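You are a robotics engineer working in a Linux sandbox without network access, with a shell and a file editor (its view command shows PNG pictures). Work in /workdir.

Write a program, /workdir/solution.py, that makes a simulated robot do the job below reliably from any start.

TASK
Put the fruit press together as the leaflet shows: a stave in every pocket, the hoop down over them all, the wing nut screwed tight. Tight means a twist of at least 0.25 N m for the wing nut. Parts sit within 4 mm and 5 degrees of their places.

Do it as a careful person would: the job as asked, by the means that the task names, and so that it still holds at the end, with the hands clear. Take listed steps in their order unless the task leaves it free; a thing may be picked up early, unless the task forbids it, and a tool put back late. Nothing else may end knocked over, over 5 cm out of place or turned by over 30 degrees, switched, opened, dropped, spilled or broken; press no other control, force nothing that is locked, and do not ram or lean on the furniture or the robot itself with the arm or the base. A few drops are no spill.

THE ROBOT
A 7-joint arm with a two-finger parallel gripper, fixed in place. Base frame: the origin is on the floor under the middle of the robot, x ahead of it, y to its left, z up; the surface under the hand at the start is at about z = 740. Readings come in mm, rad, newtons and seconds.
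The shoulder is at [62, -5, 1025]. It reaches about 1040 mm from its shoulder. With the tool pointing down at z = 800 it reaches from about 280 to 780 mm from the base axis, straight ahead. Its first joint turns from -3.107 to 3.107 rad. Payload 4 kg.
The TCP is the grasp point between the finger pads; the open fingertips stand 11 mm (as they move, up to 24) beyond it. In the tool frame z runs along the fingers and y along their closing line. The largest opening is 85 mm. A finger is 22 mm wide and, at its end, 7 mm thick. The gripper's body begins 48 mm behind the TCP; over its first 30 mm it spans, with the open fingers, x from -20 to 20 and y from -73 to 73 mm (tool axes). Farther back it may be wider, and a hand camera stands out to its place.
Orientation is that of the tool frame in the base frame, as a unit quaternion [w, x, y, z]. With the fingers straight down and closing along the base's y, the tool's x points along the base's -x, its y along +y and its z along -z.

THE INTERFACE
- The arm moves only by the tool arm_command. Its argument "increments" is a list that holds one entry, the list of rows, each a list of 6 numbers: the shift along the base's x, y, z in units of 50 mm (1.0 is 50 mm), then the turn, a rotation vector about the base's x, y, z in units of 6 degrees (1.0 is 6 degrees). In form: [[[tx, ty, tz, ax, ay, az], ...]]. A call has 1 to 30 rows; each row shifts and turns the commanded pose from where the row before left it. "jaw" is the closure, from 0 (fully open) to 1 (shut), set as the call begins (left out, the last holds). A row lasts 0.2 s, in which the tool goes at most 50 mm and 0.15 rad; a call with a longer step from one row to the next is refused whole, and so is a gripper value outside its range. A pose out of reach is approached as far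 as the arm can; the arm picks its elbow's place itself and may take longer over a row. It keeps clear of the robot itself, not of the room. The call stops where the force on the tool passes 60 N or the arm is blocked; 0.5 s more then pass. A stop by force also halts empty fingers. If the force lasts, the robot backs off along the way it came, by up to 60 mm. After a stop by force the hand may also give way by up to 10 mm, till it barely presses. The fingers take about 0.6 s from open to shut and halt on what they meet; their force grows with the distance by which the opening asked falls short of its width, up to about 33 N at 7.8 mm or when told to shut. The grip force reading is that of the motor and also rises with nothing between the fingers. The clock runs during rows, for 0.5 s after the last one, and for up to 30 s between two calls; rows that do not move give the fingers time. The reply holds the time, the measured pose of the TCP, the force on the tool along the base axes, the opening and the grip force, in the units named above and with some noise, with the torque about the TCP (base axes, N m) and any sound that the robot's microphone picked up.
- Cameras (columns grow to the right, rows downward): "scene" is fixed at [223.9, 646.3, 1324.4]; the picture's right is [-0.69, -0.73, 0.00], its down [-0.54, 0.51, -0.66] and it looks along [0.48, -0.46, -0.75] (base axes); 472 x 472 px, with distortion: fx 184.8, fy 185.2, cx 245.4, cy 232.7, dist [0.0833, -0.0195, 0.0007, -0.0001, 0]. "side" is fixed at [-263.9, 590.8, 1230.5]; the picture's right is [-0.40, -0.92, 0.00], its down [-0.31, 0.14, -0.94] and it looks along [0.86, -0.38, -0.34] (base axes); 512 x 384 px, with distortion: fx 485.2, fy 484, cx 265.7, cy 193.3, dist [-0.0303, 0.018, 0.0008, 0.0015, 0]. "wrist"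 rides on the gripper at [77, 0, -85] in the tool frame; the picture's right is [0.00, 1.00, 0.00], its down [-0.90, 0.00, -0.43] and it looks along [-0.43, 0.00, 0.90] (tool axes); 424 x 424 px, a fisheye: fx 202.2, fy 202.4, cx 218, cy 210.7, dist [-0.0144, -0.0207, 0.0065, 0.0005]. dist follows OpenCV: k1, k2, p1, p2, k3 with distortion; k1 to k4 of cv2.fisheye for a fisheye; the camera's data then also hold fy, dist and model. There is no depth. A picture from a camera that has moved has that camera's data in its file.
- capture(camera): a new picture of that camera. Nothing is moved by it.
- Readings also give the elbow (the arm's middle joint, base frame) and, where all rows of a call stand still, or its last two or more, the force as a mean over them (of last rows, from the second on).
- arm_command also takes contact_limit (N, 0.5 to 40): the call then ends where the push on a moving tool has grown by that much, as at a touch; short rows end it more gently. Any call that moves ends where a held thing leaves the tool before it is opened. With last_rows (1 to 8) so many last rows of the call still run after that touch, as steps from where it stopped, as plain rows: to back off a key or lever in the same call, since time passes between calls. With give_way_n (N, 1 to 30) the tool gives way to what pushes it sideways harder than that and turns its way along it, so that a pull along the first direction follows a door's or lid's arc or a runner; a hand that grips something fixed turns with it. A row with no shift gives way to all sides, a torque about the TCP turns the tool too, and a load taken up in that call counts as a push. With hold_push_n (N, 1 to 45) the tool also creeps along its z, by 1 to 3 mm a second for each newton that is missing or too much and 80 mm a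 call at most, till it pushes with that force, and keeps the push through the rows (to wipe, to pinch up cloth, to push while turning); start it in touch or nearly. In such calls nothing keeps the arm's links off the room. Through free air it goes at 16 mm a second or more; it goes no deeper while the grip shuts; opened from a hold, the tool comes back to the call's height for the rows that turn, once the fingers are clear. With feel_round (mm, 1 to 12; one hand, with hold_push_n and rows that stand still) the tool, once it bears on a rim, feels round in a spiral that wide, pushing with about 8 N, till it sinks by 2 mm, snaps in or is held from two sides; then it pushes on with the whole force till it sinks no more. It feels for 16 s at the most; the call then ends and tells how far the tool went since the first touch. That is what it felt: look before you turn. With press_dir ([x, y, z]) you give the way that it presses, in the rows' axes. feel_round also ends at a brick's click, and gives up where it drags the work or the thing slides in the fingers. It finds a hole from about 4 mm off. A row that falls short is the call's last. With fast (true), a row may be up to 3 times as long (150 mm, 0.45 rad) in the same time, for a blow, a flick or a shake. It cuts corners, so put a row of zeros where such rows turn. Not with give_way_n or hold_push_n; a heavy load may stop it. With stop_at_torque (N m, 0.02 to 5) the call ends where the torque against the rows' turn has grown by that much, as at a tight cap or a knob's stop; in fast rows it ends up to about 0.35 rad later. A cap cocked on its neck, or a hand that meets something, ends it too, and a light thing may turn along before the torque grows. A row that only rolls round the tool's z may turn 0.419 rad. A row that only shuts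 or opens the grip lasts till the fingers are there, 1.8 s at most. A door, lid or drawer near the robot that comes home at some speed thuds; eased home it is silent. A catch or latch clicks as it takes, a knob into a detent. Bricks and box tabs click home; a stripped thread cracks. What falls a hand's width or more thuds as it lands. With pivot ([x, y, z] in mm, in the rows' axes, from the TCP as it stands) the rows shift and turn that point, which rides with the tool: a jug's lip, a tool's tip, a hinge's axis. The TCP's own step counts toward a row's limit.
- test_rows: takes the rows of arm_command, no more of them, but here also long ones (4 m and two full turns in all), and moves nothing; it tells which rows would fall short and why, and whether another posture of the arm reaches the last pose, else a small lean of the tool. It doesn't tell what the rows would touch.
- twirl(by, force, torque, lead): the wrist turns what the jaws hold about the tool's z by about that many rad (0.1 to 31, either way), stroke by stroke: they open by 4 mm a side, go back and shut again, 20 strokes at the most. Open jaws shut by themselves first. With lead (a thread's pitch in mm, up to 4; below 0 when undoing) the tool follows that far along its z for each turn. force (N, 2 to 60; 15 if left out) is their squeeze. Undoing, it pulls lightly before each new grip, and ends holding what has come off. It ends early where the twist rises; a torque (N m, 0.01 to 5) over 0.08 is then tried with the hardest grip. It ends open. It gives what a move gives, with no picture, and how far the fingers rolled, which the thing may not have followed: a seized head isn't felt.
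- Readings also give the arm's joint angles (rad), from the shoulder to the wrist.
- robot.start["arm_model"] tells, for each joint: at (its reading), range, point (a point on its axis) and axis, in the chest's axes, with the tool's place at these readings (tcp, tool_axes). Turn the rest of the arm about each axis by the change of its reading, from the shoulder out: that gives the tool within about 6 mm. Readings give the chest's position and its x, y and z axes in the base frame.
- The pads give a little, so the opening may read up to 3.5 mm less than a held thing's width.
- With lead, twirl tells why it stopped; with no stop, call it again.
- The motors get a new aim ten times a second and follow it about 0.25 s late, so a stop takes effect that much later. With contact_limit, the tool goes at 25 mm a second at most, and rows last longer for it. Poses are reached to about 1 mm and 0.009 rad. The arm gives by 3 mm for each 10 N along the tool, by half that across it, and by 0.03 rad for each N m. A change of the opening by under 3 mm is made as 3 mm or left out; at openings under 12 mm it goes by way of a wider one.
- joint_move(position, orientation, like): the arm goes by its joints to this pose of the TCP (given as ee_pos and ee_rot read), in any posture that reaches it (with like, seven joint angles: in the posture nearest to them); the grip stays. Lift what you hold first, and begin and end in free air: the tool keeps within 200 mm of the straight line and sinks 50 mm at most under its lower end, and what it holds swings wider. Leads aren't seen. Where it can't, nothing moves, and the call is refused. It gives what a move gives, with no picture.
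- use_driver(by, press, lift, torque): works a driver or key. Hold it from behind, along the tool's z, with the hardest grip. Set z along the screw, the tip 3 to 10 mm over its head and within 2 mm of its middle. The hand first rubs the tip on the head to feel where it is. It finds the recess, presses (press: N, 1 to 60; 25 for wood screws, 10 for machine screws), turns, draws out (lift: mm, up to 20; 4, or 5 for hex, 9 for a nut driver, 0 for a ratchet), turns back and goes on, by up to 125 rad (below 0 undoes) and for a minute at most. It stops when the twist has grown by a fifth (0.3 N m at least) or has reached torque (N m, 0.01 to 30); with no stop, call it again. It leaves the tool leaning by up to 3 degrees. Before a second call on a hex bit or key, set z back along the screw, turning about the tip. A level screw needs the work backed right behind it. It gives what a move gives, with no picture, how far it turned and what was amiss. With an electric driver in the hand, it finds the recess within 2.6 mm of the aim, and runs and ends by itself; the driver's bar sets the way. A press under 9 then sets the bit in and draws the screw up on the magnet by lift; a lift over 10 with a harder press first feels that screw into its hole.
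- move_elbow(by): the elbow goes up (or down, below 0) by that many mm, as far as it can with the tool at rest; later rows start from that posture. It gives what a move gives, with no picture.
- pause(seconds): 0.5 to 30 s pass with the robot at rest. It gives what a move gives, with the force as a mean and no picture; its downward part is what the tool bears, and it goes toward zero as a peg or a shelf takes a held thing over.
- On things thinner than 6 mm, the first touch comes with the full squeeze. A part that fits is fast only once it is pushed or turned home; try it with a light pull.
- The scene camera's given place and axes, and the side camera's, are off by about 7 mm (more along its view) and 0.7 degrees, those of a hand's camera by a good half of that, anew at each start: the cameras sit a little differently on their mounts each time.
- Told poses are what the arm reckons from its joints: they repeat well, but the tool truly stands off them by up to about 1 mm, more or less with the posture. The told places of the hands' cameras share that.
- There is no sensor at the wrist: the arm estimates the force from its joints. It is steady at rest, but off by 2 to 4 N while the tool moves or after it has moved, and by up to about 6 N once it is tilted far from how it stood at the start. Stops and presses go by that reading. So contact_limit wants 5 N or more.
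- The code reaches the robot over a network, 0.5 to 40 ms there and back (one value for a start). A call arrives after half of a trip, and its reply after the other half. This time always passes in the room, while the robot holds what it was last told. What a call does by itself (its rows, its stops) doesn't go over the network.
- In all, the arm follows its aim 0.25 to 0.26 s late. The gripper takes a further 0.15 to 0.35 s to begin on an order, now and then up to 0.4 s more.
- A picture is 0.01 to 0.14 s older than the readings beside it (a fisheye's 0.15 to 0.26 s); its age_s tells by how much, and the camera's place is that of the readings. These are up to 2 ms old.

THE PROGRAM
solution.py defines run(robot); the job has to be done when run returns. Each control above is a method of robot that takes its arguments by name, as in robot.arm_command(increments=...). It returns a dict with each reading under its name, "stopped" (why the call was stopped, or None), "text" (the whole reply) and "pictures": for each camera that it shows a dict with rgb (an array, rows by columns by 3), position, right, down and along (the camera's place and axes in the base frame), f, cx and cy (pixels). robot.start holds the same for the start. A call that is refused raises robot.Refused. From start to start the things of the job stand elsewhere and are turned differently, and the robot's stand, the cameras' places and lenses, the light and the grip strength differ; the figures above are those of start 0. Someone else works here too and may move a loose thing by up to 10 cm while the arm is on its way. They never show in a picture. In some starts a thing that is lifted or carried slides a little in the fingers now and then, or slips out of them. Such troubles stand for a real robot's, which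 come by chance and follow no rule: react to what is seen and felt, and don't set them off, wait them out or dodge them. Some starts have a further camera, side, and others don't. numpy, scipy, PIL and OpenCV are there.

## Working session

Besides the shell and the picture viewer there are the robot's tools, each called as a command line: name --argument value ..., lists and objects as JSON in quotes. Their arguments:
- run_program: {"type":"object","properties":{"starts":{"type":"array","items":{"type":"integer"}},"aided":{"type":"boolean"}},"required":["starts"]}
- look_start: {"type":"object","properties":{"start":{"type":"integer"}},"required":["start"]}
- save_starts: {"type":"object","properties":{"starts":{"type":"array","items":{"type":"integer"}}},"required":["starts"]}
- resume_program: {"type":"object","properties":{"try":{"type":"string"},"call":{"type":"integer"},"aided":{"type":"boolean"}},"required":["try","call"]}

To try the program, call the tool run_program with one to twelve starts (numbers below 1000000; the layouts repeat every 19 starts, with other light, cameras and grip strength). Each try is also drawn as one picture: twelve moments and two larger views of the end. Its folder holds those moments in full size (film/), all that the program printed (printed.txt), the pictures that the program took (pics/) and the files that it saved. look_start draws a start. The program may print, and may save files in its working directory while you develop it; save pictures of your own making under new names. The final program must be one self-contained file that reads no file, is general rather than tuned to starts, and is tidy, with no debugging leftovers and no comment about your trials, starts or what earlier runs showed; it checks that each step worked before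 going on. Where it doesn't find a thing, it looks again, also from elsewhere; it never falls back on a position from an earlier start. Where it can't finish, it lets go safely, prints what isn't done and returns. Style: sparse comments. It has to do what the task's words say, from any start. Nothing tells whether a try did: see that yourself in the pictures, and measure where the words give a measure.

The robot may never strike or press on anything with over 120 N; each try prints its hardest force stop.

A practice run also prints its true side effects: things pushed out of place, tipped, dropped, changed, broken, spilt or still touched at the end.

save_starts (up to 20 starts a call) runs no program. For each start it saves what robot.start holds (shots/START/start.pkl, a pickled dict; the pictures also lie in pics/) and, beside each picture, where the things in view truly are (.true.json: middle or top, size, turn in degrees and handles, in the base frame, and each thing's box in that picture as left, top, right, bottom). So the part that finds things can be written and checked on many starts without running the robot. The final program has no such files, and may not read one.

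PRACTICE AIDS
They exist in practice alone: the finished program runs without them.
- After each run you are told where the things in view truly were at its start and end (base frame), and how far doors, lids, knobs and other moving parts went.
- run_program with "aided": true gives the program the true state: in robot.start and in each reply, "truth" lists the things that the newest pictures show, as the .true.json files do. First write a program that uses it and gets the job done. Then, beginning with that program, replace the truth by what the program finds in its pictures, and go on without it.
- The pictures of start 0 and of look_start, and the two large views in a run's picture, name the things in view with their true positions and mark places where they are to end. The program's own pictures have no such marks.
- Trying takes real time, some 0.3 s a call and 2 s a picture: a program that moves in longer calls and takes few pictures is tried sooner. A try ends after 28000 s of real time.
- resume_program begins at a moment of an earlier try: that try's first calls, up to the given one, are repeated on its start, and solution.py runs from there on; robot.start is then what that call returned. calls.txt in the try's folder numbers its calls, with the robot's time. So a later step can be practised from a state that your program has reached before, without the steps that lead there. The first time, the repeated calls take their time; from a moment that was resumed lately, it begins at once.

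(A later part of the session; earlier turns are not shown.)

run_program --starts '[224,225,226,227,228,229,230,231,232,233,234,235]'

```text
start 224: the program ran to its end; ended at 1112 s after 495 calls; force stops 0; side effects: none; picture: runs/032_start224/film.png
truly, at the start (base frame, mm): oak stave middle [389.0, -51.0, 800.0], turned -81.0 degrees; oak stave middle [396.0, -95.0, 800.0], turned -81.0 degrees; oak stave middle [403.0, -138.0, 800.0], turned -81.0 degrees; oak stave middle [411.0, -181.0, 800.0], turned -81.0 degrees; oak stave middle [418.0, -225.0, 800.0], turned -81.0 degrees; oak stave middle [449.0, -42.0, 800.0], turned -81.0 degrees; oak stave middle [456.0, -85.0, 800.0], turned -81.0 degrees; oak stave middle [463.0, -128.0, 800.0], turned -81.0 degrees; oak stave middle [470.0, -172.0, 800.0], turned -81.0 degrees; oak stave middle [477.0, -215.0, 800.0], turned -81.0 degrees; strainer disc middle [397.0, -681.0, 748.0], turned 1.0 degrees; press plate middle [430.0, -371.0, 757.0], turned 70.0 degrees; spacer block middle [639.0, -424.0, 768.0], turned 9.0 degrees; thrust washer middle [644.0, -170.0, 745.0], turned -26.0 degrees; top hoop middle [641.0, -573.0, 748.0], turned -58.0 degrees; wing nut middle [552.0, -46.0, 753.0], turned -126.0 degrees
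truly, at the end (base frame, mm): oak stave middle [515.0, -312.0, 823.0], turned -108.0 degrees; oak stave middle [536.0, -283.0, 823.0], turned -144.0 degrees; oak stave middle [515.0, -348.0, 823.0], turned -72.0 degrees; oak stave middle [536.0, -377.0, 823.0], turned -36.0 degrees; oak stave middle [570.0, -388.0, 823.0], turned 0.0 degrees; oak stave middle [570.0, -272.0, 823.0], turned 0.0 degrees; oak stave middle [604.0, -283.0, 823.0], turned 144.0 degrees; oak stave middle [625.0, -313.0, 823.0], turned -72.0 degrees; oak stave middle [604.0, -377.0, 823.0], turned -144.0 degrees; oak stave middle [625.0, -348.0, 823.0], turned -108.0 degrees; strainer disc middle [571.0, -330.0, 800.0], turned 61.0 degrees; press plate middle [570.0, -330.0, 825.0], turned 58.0 degrees; spacer block middle [571.0, -330.0, 870.0], turned 9.0 degrees; thrust washer middle [571.0, -331.0, 903.0], turned -38.0 degrees; top hoop middle [571.0, -329.0, 870.0], turned -24.0 degrees; wing nut middle [570.0, -330.0, 921.0], turned -132.0 degrees
The press is put together and the wing nut is tight.

start 225: the program ran to its end; ended at 1127 s after 514 calls; force stops 0; side effects: none; picture: runs/032_start225/film.png
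truly, at the start (base frame, mm): oak stave middle [252.0, 474.0, 800.0], turned -50.0 degrees; oak stave middle [281.0, 440.0, 800.0], turned -50.0 degrees; oak stave middle [309.0, 407.0, 800.0], turned -50.0 degrees; oak stave middle [337.0, 373.0, 800.0], turned -50.0 degrees; oak stave middle [366.0, 339.0, 800.0], turned -50.0 degrees; oak stave middle [298.0, 512.0, 800.0], turned -50.0 degrees; oak stave middle [326.0, 479.0, 800.0], turned -50.0 degrees; oak stave middle [355.0, 445.0, 800.0], turned -50.0 degrees; oak stave middle [383.0, 411.0, 800.0], turned -50.0 degrees; oak stave middle [411.0, 378.0, 800.0], turned -50.0 degrees; strainer disc middle [446.0, 164.0, 748.0], turned 98.0 degrees; press plate middle [614.0, -76.0, 757.0], turned -60.0 degrees; spacer block middle [475.0, 432.0, 768.0], turned -16.0 degrees; top hoop middle [784.0, 18.0, 748.0], turned -12.0 degrees; wing nut middle [306.0, 295.0, 753.0], turned 146.0 degrees; stave holder middle [332.0, 426.0, 755.0], turned -50.0 degrees
truly, at the end (base frame, mm): oak stave middle [489.0, 317.0, 823.0], turned -135.0 degrees; oak stave middle [540.0, 219.0, 823.0], turned -171.0 degrees; oak stave middle [473.0, 285.0, 823.0], turned -99.0 degrees; oak stave middle [504.0, 224.0, 823.0], turned -27.0 degrees; oak stave middle [479.0, 250.0, 823.0], turned -63.0 degrees; oak stave middle [582.0, 302.0, 823.0], turned -63.0 degrees; oak stave middle [556.0, 327.0, 823.0], turned -27.0 degrees; oak stave middle [587.0, 267.0, 823.0], turned -99.0 degrees; oak stave middle [521.0, 333.0, 823.0], turned 9.0 degrees; oak stave middle [571.0, 235.0, 823.0], turned 45.0 degrees; strainer disc middle [531.0, 275.0, 800.0], turned 140.0 degrees; press plate middle [531.0, 276.0, 825.0], turned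 -28.0 degrees; spacer block middle [530.0, 275.0, 870.0], turned -39.0 degrees; thrust washer middle [530.0, 276.0, 903.0], turned -41.0 degrees; top hoop middle [529.0, 276.0, 870.0], turned 32.0 degrees; wing nut middle [530.0, 276.0, 921.0], turned 66.0 degrees
wing nut: the wing nut does not go in
The press is put together and the wing nut is tight.

start 226: the program ran to its end; ended at 1120 s after 500 calls; force stops 0; side effects: none; picture: runs/032_start226/film.png
truly, at the start (base frame, mm): oak stave middle [379.0, 460.0, 800.0], turned -10.0 degrees; oak stave middle [422.0, 452.0, 800.0], turned -10.0 degrees; oak stave middle [466.0, 444.0, 800.0], turned -10.0 degrees; oak stave middle [509.0, 437.0, 800.0], turned -10.0 degrees; oak stave middle [552.0, 429.0, 800.0], turned -10.0 degrees; oak stave middle [389.0, 519.0, 800.0], turned -10.0 degrees; oak stave middle [433.0, 511.0, 800.0], turned -10.0 degrees; oak stave middle [476.0, 503.0, 800.0], turned -10.0 degrees; oak stave middle [519.0, 496.0, 800.0], turned -10.0 degrees; oak stave middle [563.0, 488.0, 800.0], turned -10.0 degrees; strainer disc middle [635.0, 98.0, 748.0], turned -117.0 degrees; press plate middle [758.0, 9.0, 757.0], turned -24.0 degrees; spacer block middle [524.0, 180.0, 768.0], turned -118.0 degrees; thrust washer middle [873.0, -75.0, 745.0], turned -3.0 degrees; top hoop middle [921.0, 88.0, 748.0], turned -152.0 degrees; wing nut middle [427.0, 296.0, 753.0], turned 142.0 degrees
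truly, at the end (base frame, mm): oak stave middle [585.0, 285.0, 823.0], turned -63.0 degrees; oak stave middle [610.0, 260.0, 823.0], turned -27.0 degrees; oak stave middle [579.0, 321.0, 823.0], turned -99.0 degrees; oak stave middle [595.0, 353.0, 823.0], turned 45.0 degrees; oak stave middle [693.0, 302.0, 823.0], turned 81.0 degrees; oak stave middle [646.0, 254.0, 823.0], turned 9.0 degrees; oak stave middle [677.0, 270.0, 823.0], turned 45.0 degrees; oak stave middle [628.0, 368.0, 823.0], turned -171.0 degrees; oak stave middle [662.0, 363.0, 823.0], turned -27.0 degrees; oak stave middle [688.0, 337.0, 823.0], turned 117.0 degrees; strainer disc middle [637.0, 312.0, 800.0], turned -109.0 degrees; press plate middle [636.0, 310.0, 825.0], turned -3.0 degrees; spacer block middle [636.0, 312.0, 870.0], turned -151.0 degrees; thrust washer middle [637.0, 312.0, 903.0], turned 41.0 degrees; top hoop middle [637.0, 313.0, 870.0], turned -96.0 degrees; wing nut middle [636.0, 311.0, 921.0], turned 125.0 degrees
strainer: the strainer is not where it was
The press is put together and the wing nut is tight.

start 227: the program ran to its end; ended at 1291 s after 558 calls; force stops 0; side effects: none; picture: runs/032_start227/film.png
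truly, at the start (base frame, mm): oak stave middle [533.0, 391.0, 800.0], turned -64.0 degrees; oak stave middle [553.0, 352.0, 800.0], turned -64.0 degrees; oak stave middle [572.0, 312.0, 800.0], turned -64.0 degrees; oak stave middle [591.0, 273.0, 800.0], turned -64.0 degrees; oak stave middle [611.0, 233.0, 800.0], turned -64.0 degrees; oak stave middle [587.0, 418.0, 800.0], turned -64.0 degrees; oak stave middle [606.0, 378.0, 800.0], turned -64.0 degrees; oak stave middle [626.0, 339.0, 800.0], turned -64.0 degrees; oak stave middle [645.0, 299.0, 800.0], turned -64.0 degrees; oak stave middle [665.0, 260.0, 800.0], turned -64.0 degrees; strainer disc middle [428.0, 9.0, 748.0], turned 5.0 degrees; press plate middle [575.0, -63.0, 757.0], turned -121.0 degrees; spacer block middle [710.0, 58.0, 768.0], turned -41.0 degrees; thrust washer middle [382.0, 212.0, 745.0], turned -46.0 degrees; top hoop middle [753.0, -250.0, 748.0], turned 89.0 degrees; wing nut middle [447.0, 430.0, 753.0], turned -73.0 degrees
truly, at the end (base frame, mm): oak stave middle [570.0, 12.0, 823.0], turned 0.0 degrees; oak stave middle [536.0, 116.0, 823.0], turned -144.0 degrees; oak stave middle [536.0, 23.0, 823.0], turned -36.0 degrees; oak stave middle [515.0, 51.0, 823.0], turned -72.0 degrees; oak stave middle [515.0, 87.0, 823.0], turned -108.0 degrees; oak stave middle [625.0, 88.0, 823.0], turned -72.0 degrees; oak stave middle [625.0, 52.0, 823.0], turned -108.0 degrees; oak stave middle [604.0, 116.0, 823.0], turned -36.0 degrees; oak stave middle [570.0, 127.0, 823.0], turned -180.0 degrees; oak stave middle [604.0, 23.0, 823.0], turned 36.0 degrees; strainer disc middle [570.0, 69.0, 800.0], turned 4.0 degrees; press plate middle [571.0, 70.0, 825.0], turned -109.0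 degrees; spacer block middle [571.0, 69.0, 870.0], turned -65.0 degrees; thrust washer middle [570.0, 70.0, 903.0], turned -106.0 degrees; top hoop middle [571.0, 68.0, 870.0], turned 74.0 degrees; wing nut middle [570.0, 70.0, 921.0], turned -145.0 degrees
stave in pocket 4: the arm stopped: the held thing left the tool; the commanded pose is now the measured one
stave in pocket 1: the arm stopped: the held thing left the tool; the commanded pose is now the measured one
The press is put together and the wing nut is tight.

start 228: the program ran to its end; ended at 1069 s after 463 calls; force stops 0; side effects: none; picture: runs/032_start228/film.png
truly, at the start (base frame, mm): oak stave middle [274.0, 397.0, 800.0], turned -37.0 degrees; oak stave middle [309.0, 370.0, 800.0], turned -37.0 degrees; oak stave middle [344.0, 344.0, 800.0], turned -37.0 degrees; oak stave middle [379.0, 318.0, 800.0], turned -37.0 degrees; oak stave middle [415.0, 291.0, 800.0], turned -37.0 degrees; oak stave middle [309.0, 445.0, 800.0], turned -37.0 degrees; oak stave middle [345.0, 418.0, 800.0], turned -37.0 degrees; oak stave middle [380.0, 392.0, 800.0], turned -37.0 degrees; oak stave middle [415.0, 366.0, 800.0], turned -37.0 degrees; oak stave middle [450.0, 339.0, 800.0], turned -37.0 degrees; strainer disc middle [464.0, 144.0, 748.0], turned 41.0 degrees; press plate middle [756.0, 0.0, 757.0], turned -144.0 degrees; spacer block middle [887.0, 217.0, 768.0], turned -61.0 degrees; thrust washer middle [575.0, 11.0, 745.0], turned 153.0 degrees; top hoop middle [979.0, 59.0, 748.0], turned -15.0 degrees; wing nut middle [675.0, 127.0, 753.0], turned -147.0 degrees
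truly, at the end (base frame, mm): oak stave middle [595.0, 281.0, 823.0], turned -135.0 degrees; oak stave middle [585.0, 214.0, 823.0], turned -63.0 degrees; oak stave middle [579.0, 249.0, 823.0], turned -99.0 degrees; oak stave middle [610.0, 189.0, 823.0], turned -27.0 degrees; oak stave middle [645.0, 183.0, 823.0], turned 9.0 degrees; oak stave middle [693.0, 232.0, 823.0], turned -99.0 degrees; oak stave middle [677.0, 200.0, 823.0], turned 45.0 degrees; oak stave middle [627.0, 298.0, 823.0], turned -171.0 degrees; oak stave middle [662.0, 292.0, 823.0], turned -27.0 degrees; oak stave middle [688.0, 267.0, 823.0], turned -63.0 degrees; strainer disc middle [636.0, 240.0, 800.0], turned 23.0 degrees; press plate middle [635.0, 240.0, 825.0], turned -123.0 degrees; spacer block middle [636.0, 241.0, 870.0], turned -76.0 degrees; thrust washer middle [637.0, 241.0, 903.0], turned -149.0 degrees; top hoop middle [636.0, 242.0, 870.0], turned 75.0 degrees; wing nut middle [636.0, 241.0, 921.0], turned -161.0 degrees
strainer: the strainer is not in the fingers
The press is put together and the wing nut is tight.

start 229: the program ran to its end; ended at 1017 s after 441 calls; force stops 0; side effects: none; picture: runs/032_start229/film.png
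truly, at the start (base frame, mm): oak stave middle [460.0, 499.0, 800.0], turned -72.0 degrees; oak stave middle [474.0, 457.0, 800.0], turned -72.0 degrees; oak stave middle [487.0, 415.0, 800.0], turned -72.0 degrees; oak stave middle [501.0, 373.0, 800.0], turned -72.0 degrees; oak stave middle [514.0, 331.0, 800.0], turned -72.0 degrees; oak stave middle [518.0, 517.0, 800.0], turned -72.0 degrees; oak stave middle [531.0, 475.0, 800.0], turned -72.0 degrees; oak stave middle [545.0, 433.0, 800.0], turned -72.0 degrees; oak stave middle [558.0, 391.0, 800.0], turned -72.0 degrees; oak stave middle [572.0, 349.0, 800.0], turned -72.0 degrees; strainer disc middle [581.0, -11.0, 748.0], turned 130.0 degrees; press plate middle [809.0, -50.0, 757.0], turned -42.0 degrees; spacer block middle [530.0, 96.0, 768.0], turned -172.0 degrees; thrust washer middle [766.0, 138.0, 745.0], turned 79.0 degrees; top hoop middle [1009.0, 98.0, 748.0], turned 120.0 degrees; wing nut middle [429.0, 279.0, 753.0], turned 134.0 degrees
truly, at the end (base frame, mm): oak stave middle [678.0, 200.0, 823.0], turned 45.0 degrees; oak stave middle [596.0, 281.0, 823.0], turned -135.0 degrees; oak stave middle [610.0, 189.0, 823.0], turned -27.0 degrees; oak stave middle [581.0, 249.0, 823.0], turned -99.0 degrees; oak stave middle [585.0, 214.0, 823.0], turned -63.0 degrees; oak stave middle [688.0, 267.0, 823.0], turned -63.0 degrees; oak stave middle [694.0, 231.0, 823.0], turned -99.0 degrees; oak stave middle [663.0, 292.0, 823.0], turned -27.0 degrees; oak stave middle [627.0, 297.0, 823.0], turned -171.0 degrees; oak stave middle [646.0, 183.0, 823.0], turned 9.0 degrees; strainer disc middle [637.0, 240.0, 800.0], turned 127.0 degrees; press plate middle [636.0, 240.0, 825.0],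 turned 3.0 degrees; spacer block middle [637.0, 240.0, 870.0], turned 153.0 degrees; thrust washer middle [636.0, 240.0, 903.0], turned 89.0 degrees; top hoop middle [639.0, 239.0, 870.0], turned -178.0 degrees; wing nut middle [636.0, 240.0, 921.0], turned 155.0 degrees
The press is put together and the wing nut is tight.

start 230: the program ran to its end; ended at 1105 s after 509 calls; force stops 0; side effects: none; picture: runs/032_start230/film.png
truly, at the start (base frame, mm): oak stave middle [181.0, 512.0, 800.0], turned -65.0 degrees; oak stave middle [200.0, 472.0, 800.0], turned -65.0 degrees; oak stave middle [218.0, 433.0, 800.0], turned -65.0 degrees; oak stave middle [237.0, 393.0, 800.0], turned -65.0 degrees; oak stave middle [256.0, 353.0, 800.0], turned -65.0 degrees; oak stave middle [235.0, 538.0, 800.0], turned -65.0 degrees; oak stave middle [254.0, 498.0, 800.0], turned -65.0 degrees; oak stave middle [273.0, 458.0, 800.0], turned -65.0 degrees; oak stave middle [291.0, 418.0, 800.0], turned -65.0 degrees; oak stave middle [310.0, 379.0, 800.0], turned -65.0 degrees; strainer disc middle [522.0, 156.0, 748.0], turned -155.0 degrees; press plate middle [654.0, -94.0, 757.0], turned 18.0 degrees; spacer block middle [363.0, 280.0, 768.0], turned 106.0 degrees; thrust washer middle [646.0, 319.0, 745.0], turned -29.0 degrees; top hoop middle [822.0, 40.0, 748.0], turned 119.0 degrees; wing nut middle [345.0, 598.0, 753.0], turned 66.0 degrees
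truly, at the end (base frame, mm): oak stave middle [552.0, 303.0, 823.0], turned -99.0 degrees; oak stave middle [536.0, 271.0, 823.0], turned -135.0 degrees; oak stave middle [504.0, 254.0, 823.0], turned -171.0 degrees; oak stave middle [469.0, 260.0, 823.0], turned -27.0 degrees; oak stave middle [443.0, 285.0, 823.0], turned -63.0 degrees; oak stave middle [547.0, 338.0, 823.0], turned -63.0 degrees; oak stave middle [522.0, 363.0, 823.0], turned -27.0 degrees; oak stave middle [485.0, 369.0, 823.0], turned -171.0 degrees; oak stave middle [453.0, 352.0, 823.0], turned -135.0 degrees; oak stave middle [437.0, 321.0, 823.0], turned -99.0 degrees; strainer disc middle [495.0, 311.0, 800.0], turned -151.0 degrees; press plate middle [496.0, 311.0, 825.0], turned 62.0 degrees; spacer block middle [495.0, 312.0, 870.0], turned 67.0 degrees; thrust washer middle [496.0, 312.0, 903.0], turned -33.0 degrees; top hoop middle [494.0, 312.0, 870.0], turned 177.0 degrees; wing nut middle [495.0, 311.0, 921.0], turned 41.0 degrees
hoop: the hoop did not come up, the arm stopped: stopped in row 8: the held thing left the tool; the commanded pose is now the measured one
The press is put together and the wing nut is tight.

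start 231: the program ran to its end; ended at 1021 s after 442 calls; force stops 0; side effects: none; picture: runs/032_start231/film.png
truly, at the start (base frame, mm): oak stave middle [401.0, 468.0, 800.0], turned -56.0 degrees; oak stave middle [426.0, 431.0, 800.0], turned -56.0 degrees; oak stave middle [451.0, 395.0, 800.0], turned -56.0 degrees; oak stave middle [475.0, 359.0, 800.0], turned -56.0 degrees; oak stave middle [500.0, 322.0, 800.0], turned -56.0 degrees; oak stave middle [451.0, 501.0, 800.0], turned -56.0 degrees; oak stave middle [475.0, 465.0, 800.0], turned -56.0 degrees; oak stave middle [500.0, 429.0, 800.0], turned -56.0 degrees; oak stave middle [525.0, 392.0, 800.0], turned -56.0 degrees; oak stave middle [550.0, 356.0, 800.0], turned -56.0 degrees; strainer disc middle [727.0, 56.0, 748.0], turned -51.0 degrees; press plate middle [831.0, -49.0, 757.0], turned -17.0 degrees; spacer block middle [642.0, -51.0, 768.0], turned -173.0 degrees; thrust washer middle [577.0, 119.0, 745.0], turned 110.0 degrees; top hoop middle [973.0, 81.0, 748.0], turned -175.0 degrees; wing nut middle [417.0, 250.0, 753.0], turned 152.0 degrees
truly, at the end (base frame, mm): oak stave middle [646.0, 183.0, 823.0], turned -171.0 degrees; oak stave middle [595.0, 281.0, 823.0], turned -135.0 degrees; oak stave middle [610.0, 189.0, 823.0], turned -27.0 degrees; oak stave middle [579.0, 249.0, 823.0], turned -99.0 degrees; oak stave middle [585.0, 214.0, 823.0], turned -63.0 degrees; oak stave middle [689.0, 267.0, 823.0], turned -63.0 degrees; oak stave middle [693.0, 232.0, 823.0], turned -99.0 degrees; oak stave middle [663.0, 292.0, 823.0], turned -27.0 degrees; oak stave middle [677.0, 200.0, 823.0], turned 45.0 degrees; oak stave middle [627.0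, 298.0, 823.0], turned -171.0 degrees; strainer disc middle [637.0, 240.0, 800.0], turned -42.0 degrees; press plate middle [636.0, 240.0, 825.0], turned 38.0 degrees; spacer block middle [637.0, 241.0, 870.0], turned -164.0 degrees; thrust washer middle [636.0, 241.0, 903.0], turned 107.0 degrees; top hoop middle [637.0, 241.0, 870.0], turned -96.0 degrees; wing nut middle [636.0, 240.0, 921.0], turned 67.0 degrees
The press is put together and the wing nut is tight.

start 232: the program ran to its end; ended at 1084 s after 490 calls; force stops 0; side effects: none; picture: runs/032_start232/film.png
truly, at the start (base frame, mm): oak stave middle [284.0, 467.0, 800.0], turned -8.0 degrees; oak stave middle [327.0, 460.0, 800.0], turned -8.0 degrees; oak stave middle [371.0, 454.0, 800.0], turned -8.0 degrees; oak stave middle [414.0, 448.0, 800.0], turned -8.0 degrees; oak stave middle [458.0, 441.0, 800.0], turned -8.0 degrees; oak stave middle [293.0, 526.0, 800.0], turned -8.0 degrees; oak stave middle [336.0, 520.0, 800.0], turned -8.0 degrees; oak stave middle [380.0, 513.0, 800.0], turned -8.0 degrees; oak stave middle [423.0, 507.0, 800.0], turned -8.0 degrees; oak stave middle [467.0, 500.0, 800.0], turned -8.0 degrees; strainer disc middle [548.0, 84.0, 748.0], turned -122.0 degrees; press plate middle [714.0, -101.0, 757.0], turned 137.0 degrees; spacer block middle [413.0, 198.0, 768.0], turned 147.0 degrees; thrust washer middle [443.0, 142.0, 745.0], turned -35.0 degrees; top hoop middle [770.0, 103.0, 748.0], turned -24.0 degrees; wing nut middle [305.0, 285.0, 753.0], turned 170.0 degrees
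truly, at the end (base frame, mm): oak stave middle [443.0, 285.0, 823.0], turned -63.0 degrees; oak stave middle [468.0, 259.0, 823.0], turned -27.0 degrees; oak stave middle [438.0, 320.0, 823.0], turned -99.0 degrees; oak stave middle [504.0, 254.0, 823.0], turned 9.0 degrees; oak stave middle [485.0, 368.0, 823.0], turned 9.0 degrees; oak stave middle [454.0, 352.0, 823.0], turned 45.0 degrees; oak stave middle [536.0, 271.0, 823.0], turned 45.0 degrees; oak stave middle [552.0, 303.0, 823.0], turned -99.0 degrees; oak stave middle [521.0, 363.0, 823.0], turned -27.0 degrees; oak stave middle [546.0, 338.0, 823.0], turned -63.0 degrees; strainer disc middle [494.0, 312.0, 800.0], turned -107.0 degrees; press plate middle [495.0, 311.0, 825.0], turned -154.0 degrees; spacer block middle [495.0, 311.0, 870.0], turned 144.0 degrees; thrust washer middle [495.0, 312.0, 903.0], turned -15.0 degrees; top hoop middle [494.0, 311.0, 870.0], turned -28.0 degrees; wing nut middle [495.0, 311.0, 921.0], turned 104.0 degrees
The press is put together and the wing nut is tight.

start 233: the program ran to its end; ended at 1034 s after 452 calls; force stops 0; side effects: none; picture: runs/032_start233/film.png
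truly, at the start (base frame, mm): oak stave middle [305.0, 604.0, 800.0], turned -79.0 degrees; oak stave middle [313.0, 561.0, 800.0], turned -79.0 degrees; oak stave middle [322.0, 517.0, 800.0], turned -79.0 degrees; oak stave middle [330.0, 474.0, 800.0], turned -79.0 degrees; oak stave middle [339.0, 431.0, 800.0], turned -79.0 degrees; oak stave middle [364.0, 615.0, 800.0], turned -79.0 degrees; oak stave middle [372.0, 572.0, 800.0], turned -79.0 degrees; oak stave middle [381.0, 529.0, 800.0], turned -79.0 degrees; oak stave middle [389.0, 486.0, 800.0], turned -79.0 degrees; oak stave middle [397.0, 442.0, 800.0], turned -79.0 degrees; strainer disc middle [427.0, 155.0, 748.0], turned 145.0 degrees; press plate middle [675.0, -26.0, 757.0], turned 106.0 degrees; spacer block middle [647.0, 187.0, 768.0], turned -97.0 degrees; thrust washer middle [350.0, 214.0, 745.0], turned 73.0 degrees; top hoop middle [826.0, 124.0, 748.0], turned 71.0 degrees; wing nut middle [280.0, 291.0, 753.0], turned 148.0 degrees
truly, at the end (base frame, mm): oak stave middle [587.0, 266.0, 823.0], turned -99.0 degrees; oak stave middle [571.0, 235.0, 823.0], turned -135.0 degrees; oak stave middle [539.0, 218.0, 823.0], turned -171.0 degrees; oak stave middle [504.0, 224.0, 823.0], turned -27.0 degrees; oak stave middle [479.0, 249.0, 823.0], turned -63.0 degrees; oak stave middle [582.0, 302.0, 823.0], turned -63.0 degrees; oak stave middle [556.0, 328.0, 823.0], turned -27.0 degrees; oak stave middle [521.0, 333.0, 823.0], turned -171.0 degrees; oak stave middle [489.0, 317.0, 823.0], turned -135.0 degrees; oak stave middle [473.0, 285.0, 823.0], turned -99.0 degrees; strainer disc middle [530.0, 276.0, 800.0], turned 166.0 degrees; press plate middle [530.0, 276.0, 825.0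], turned 151.0 degrees; spacer block middle [530.0, 276.0, 870.0], turned -101.0 degrees; thrust washer middle [531.0, 276.0, 903.0], turned 46.0 degrees; top hoop middle [530.0, 276.0, 870.0], turned 153.0 degrees; wing nut middle [530.0, 276.0, 921.0], turned 77.0 degrees
wing nut: the wing nut is not where it was
The press is put together and the wing nut is tight.

start 234: the program ran to its end; ended at 1126 s after 510 calls; force stops 0; side effects: none; picture: runs/032_start234/film.png
truly, at the start (base frame, mm): oak stave middle [328.0, 487.0, 800.0], turned -24.0 degrees; oak stave middle [368.0, 468.0, 800.0], turned -24.0 degrees; oak stave middle [408.0, 450.0, 800.0], turned -24.0 degrees; oak stave middle [448.0, 432.0, 800.0], turned -24.0 degrees; oak stave middle [488.0, 414.0, 800.0], turned -24.0 degrees; oak stave middle [353.0, 541.0, 800.0], turned -24.0 degrees; oak stave middle [393.0, 523.0, 800.0], turned -24.0 degrees; oak stave middle [433.0, 505.0, 800.0], turned -24.0 degrees; oak stave middle [473.0, 487.0, 800.0], turned -24.0 degrees; oak stave middle [513.0, 468.0, 800.0], turned -24.0 degrees; strainer disc middle [655.0, 92.0, 748.0], turned 134.0 degrees; press plate middle [771.0, -30.0, 757.0], turned 23.0 degrees; spacer block middle [713.0, 197.0, 768.0], turned -11.0 degrees; thrust washer middle [497.0, 291.0, 745.0], turned -154.0 degrees; top hoop middle [883.0, 116.0, 748.0], turned 3.0 degrees; wing nut middle [320.0, 355.0, 753.0], turned 169.0 degrees
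truly, at the end (base frame, mm): oak stave middle [584.0, 285.0, 823.0], turned -63.0 degrees; oak stave middle [610.0, 260.0, 823.0], turned -27.0 degrees; oak stave middle [579.0, 320.0, 823.0], turned -99.0 degrees; oak stave middle [645.0, 254.0, 823.0], turned 9.0 degrees; oak stave middle [596.0, 352.0, 823.0], turned 45.0 degrees; oak stave middle [678.0, 271.0, 823.0], turned 45.0 degrees; oak stave middle [628.0, 369.0, 823.0], turned -171.0 degrees; oak stave middle [693.0, 303.0, 823.0], turned 81.0 degrees; oak stave middle [662.0, 363.0, 823.0], turned -27.0 degrees; oak stave middle [688.0, 337.0, 822.0], turned -63.0 degrees; strainer disc middle [637.0, 311.0, 800.0], turned 116.0 degrees; press plate middle [637.0, 311.0, 825.0], turned 65.0 degrees; spacer block middle [637.0, 311.0, 870.0], turned -14.0 degrees; thrust washer middle [637.0, 311.0, 903.0], turned -172.0 degrees; top hoop middle [637.0, 311.0, 870.0], turned 1.0 degrees; wing nut middle [636.0, 311.0, 921.0], turned 66.0 degrees
press plate: the arm stopped: stopped in row 5: the held thing left the tool; the commanded pose is now the measured one
The press is put together and the wing nut is tight.

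start 235: the program ran to its end; ended at 989 s after 444 calls; force stops 0; side effects: none; picture: runs/032_start235/film.png
truly, at the start (base frame, mm): oak stave middle [225.0, 487.0, 800.0], turned -23.0 degrees; oak stave middle [266.0, 470.0, 800.0], turned -23.0 degrees; oak stave middle [307.0, 453.0, 800.0], turned -23.0 degrees; oak stave middle [347.0, 437.0, 800.0], turned -23.0 degrees; oak stave middle [388.0, 420.0, 800.0], turned -23.0 degrees; oak stave middle [249.0, 543.0, 800.0], turned -23.0 degrees; oak stave middle [289.0, 526.0, 800.0], turned -23.0 degrees; oak stave middle [330.0, 509.0, 800.0], turned -23.0 degrees; oak stave middle [370.0, 492.0, 800.0], turned -23.0 degrees; oak stave middle [411.0, 475.0, 800.0], turned -23.0 degrees; strainer disc middle [380.0, 239.0, 748.0], turned 154.0 degrees; press plate middle [565.0, 121.0, 757.0], turned 141.0 degrees; spacer block middle [624.0, 264.0, 768.0], turned -134.0 degrees; thrust washer middle [459.0, 161.0, 745.0], turned -107.0 degrees; top hoop middle [780.0, 33.0, 748.0], turned 81.0 degrees; wing nut middle [221.0, 372.0, 753.0], turned 100.0 degrees
truly, at the end (base frame, mm): oak stave middle [504.0, 295.0, 823.0], turned -27.0 degrees; oak stave middle [478.0, 320.0, 823.0], turned -63.0 degrees; oak stave middle [473.0, 356.0, 823.0], turned -99.0 degrees; oak stave middle [539.0, 289.0, 823.0], turned 9.0 degrees; oak stave middle [489.0, 387.0, 823.0], turned 45.0 degrees; oak stave middle [521.0, 404.0, 823.0], turned 9.0 degrees; oak stave middle [571.0, 305.0, 823.0], turned 45.0 degrees; oak stave middle [587.0, 337.0, 823.0], turned -99.0 degrees; oak stave middle [556.0, 399.0, 823.0], turned -27.0 degrees; oak stave middle [582.0, 373.0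, 823.0], turned -63.0 degrees; strainer disc middle [530.0, 347.0, 800.0], turned 163.0 degrees; press plate middle [531.0, 346.0, 825.0], turned 149.0 degrees; spacer block middle [530.0, 347.0, 870.0], turned -137.0 degrees; thrust washer middle [530.0, 346.0, 903.0], turned -134.0 degrees; top hoop middle [530.0, 347.0, 870.0], turned 77.0 degrees; wing nut middle [530.0, 346.0, 921.0], turned 33.0 degrees
The press is put together and the wing nut is tight.
```

```bash
cd /workdir && md5sum solution.py bak/sol_032_final.py runs/032_start235/solution.py && grep -nE "say\(|spy|truly|truth|pickle|open\(" solution.py; grep -n "#" solution.py | cut -c1-150; tail -12 solution.py
```

```text
f2dd30bb2f2499b8a7387d0c3a47597d  solution.py
f2dd30bb2f2499b8a7387d0c3a47597d  bak/sol_032_final.py
f2dd30bb2f2499b8a7387d0c3a47597d  runs/032_start235/solution.py
15:# Lengths in mm, angles in rad, all in the base frame unless named otherwise.
684:    # Unknowns: the base's place and turn, the mount, the edges' blur, and the arm's error in each picture.
815:    if name in METAL:  # the dark floor is too wide to be a part
1247:# Grips that only serve to bring a part out of a tight spot or an awkward attitude.
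1261:# The attitudes in which a part may be left on the table, the best first: it stays so, or tips onto its foot or head.
1300:        # The links' rough model may overlap the rod a little, but not a thing as thin as a stave.
1334:                    # The pads have to close on the part, not on something beside or over it.
1367:        # The pads centre the part between them; the hand's other errors stay in the grip.
1596:        needed = SURE + .07 if seat.name == "washer" else SURE  # rod and spacer mimic some of the washer's edges
1755:    except Exception as reason:  # whatever went wrong, the hand still has to let go
                    step()
        self.arm.go(self.raised(self.arm.aim, ROD_TOP + 150))


def run(robot):
    job = Job(robot)
    try:
        job.assemble()
        print("The press is put together and the wing nut is tight.")
    except Exception as reason:  # whatever went wrong, the hand still has to let go
        print(f"Stopped: {reason}. Not done: {', '.join(job.to_do)}.")
    job.retire()
```

View /workdir/runs/032_start229/film.png

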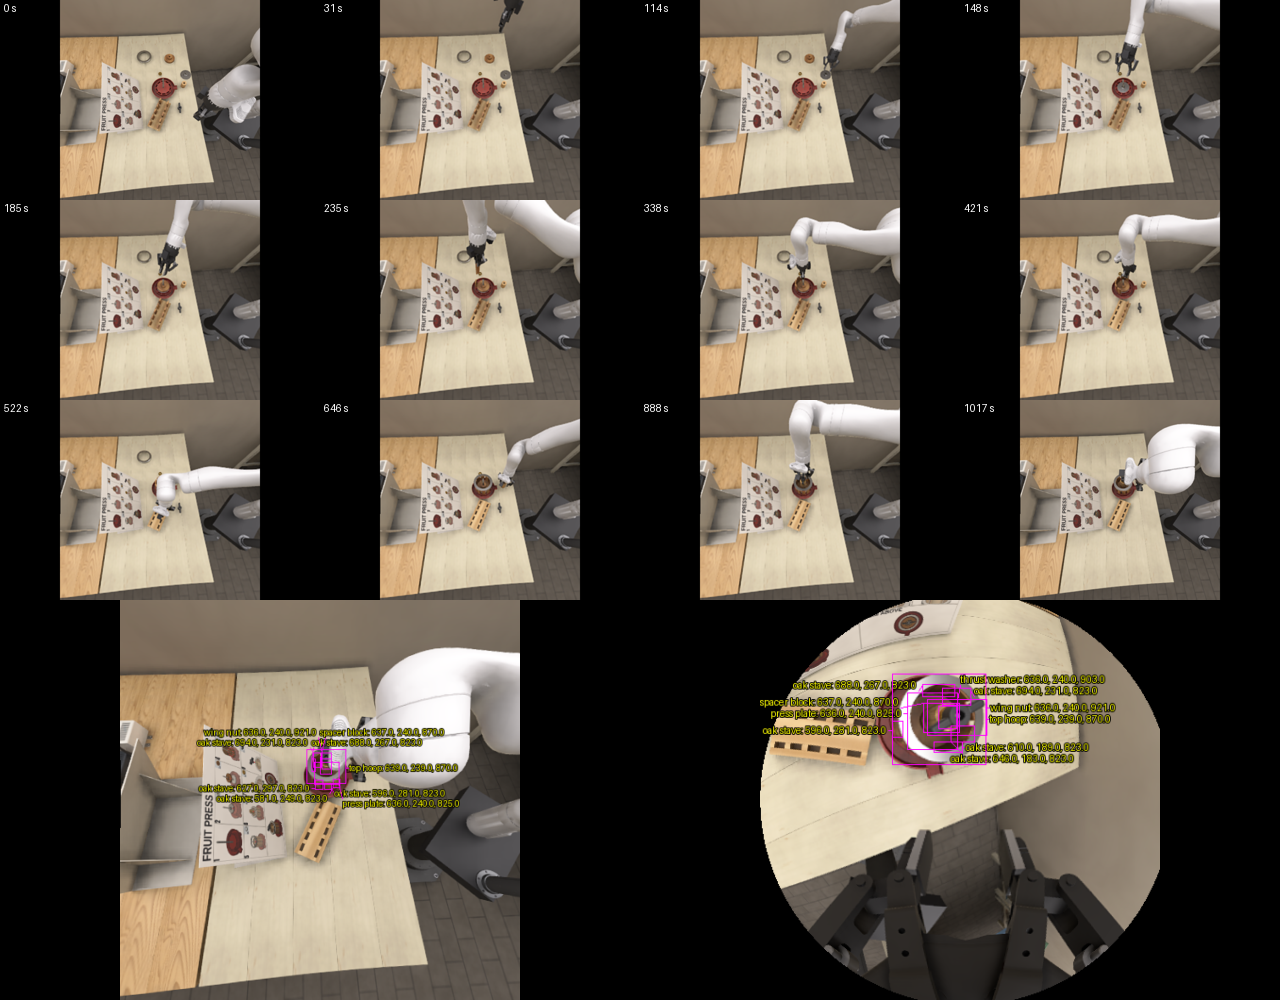

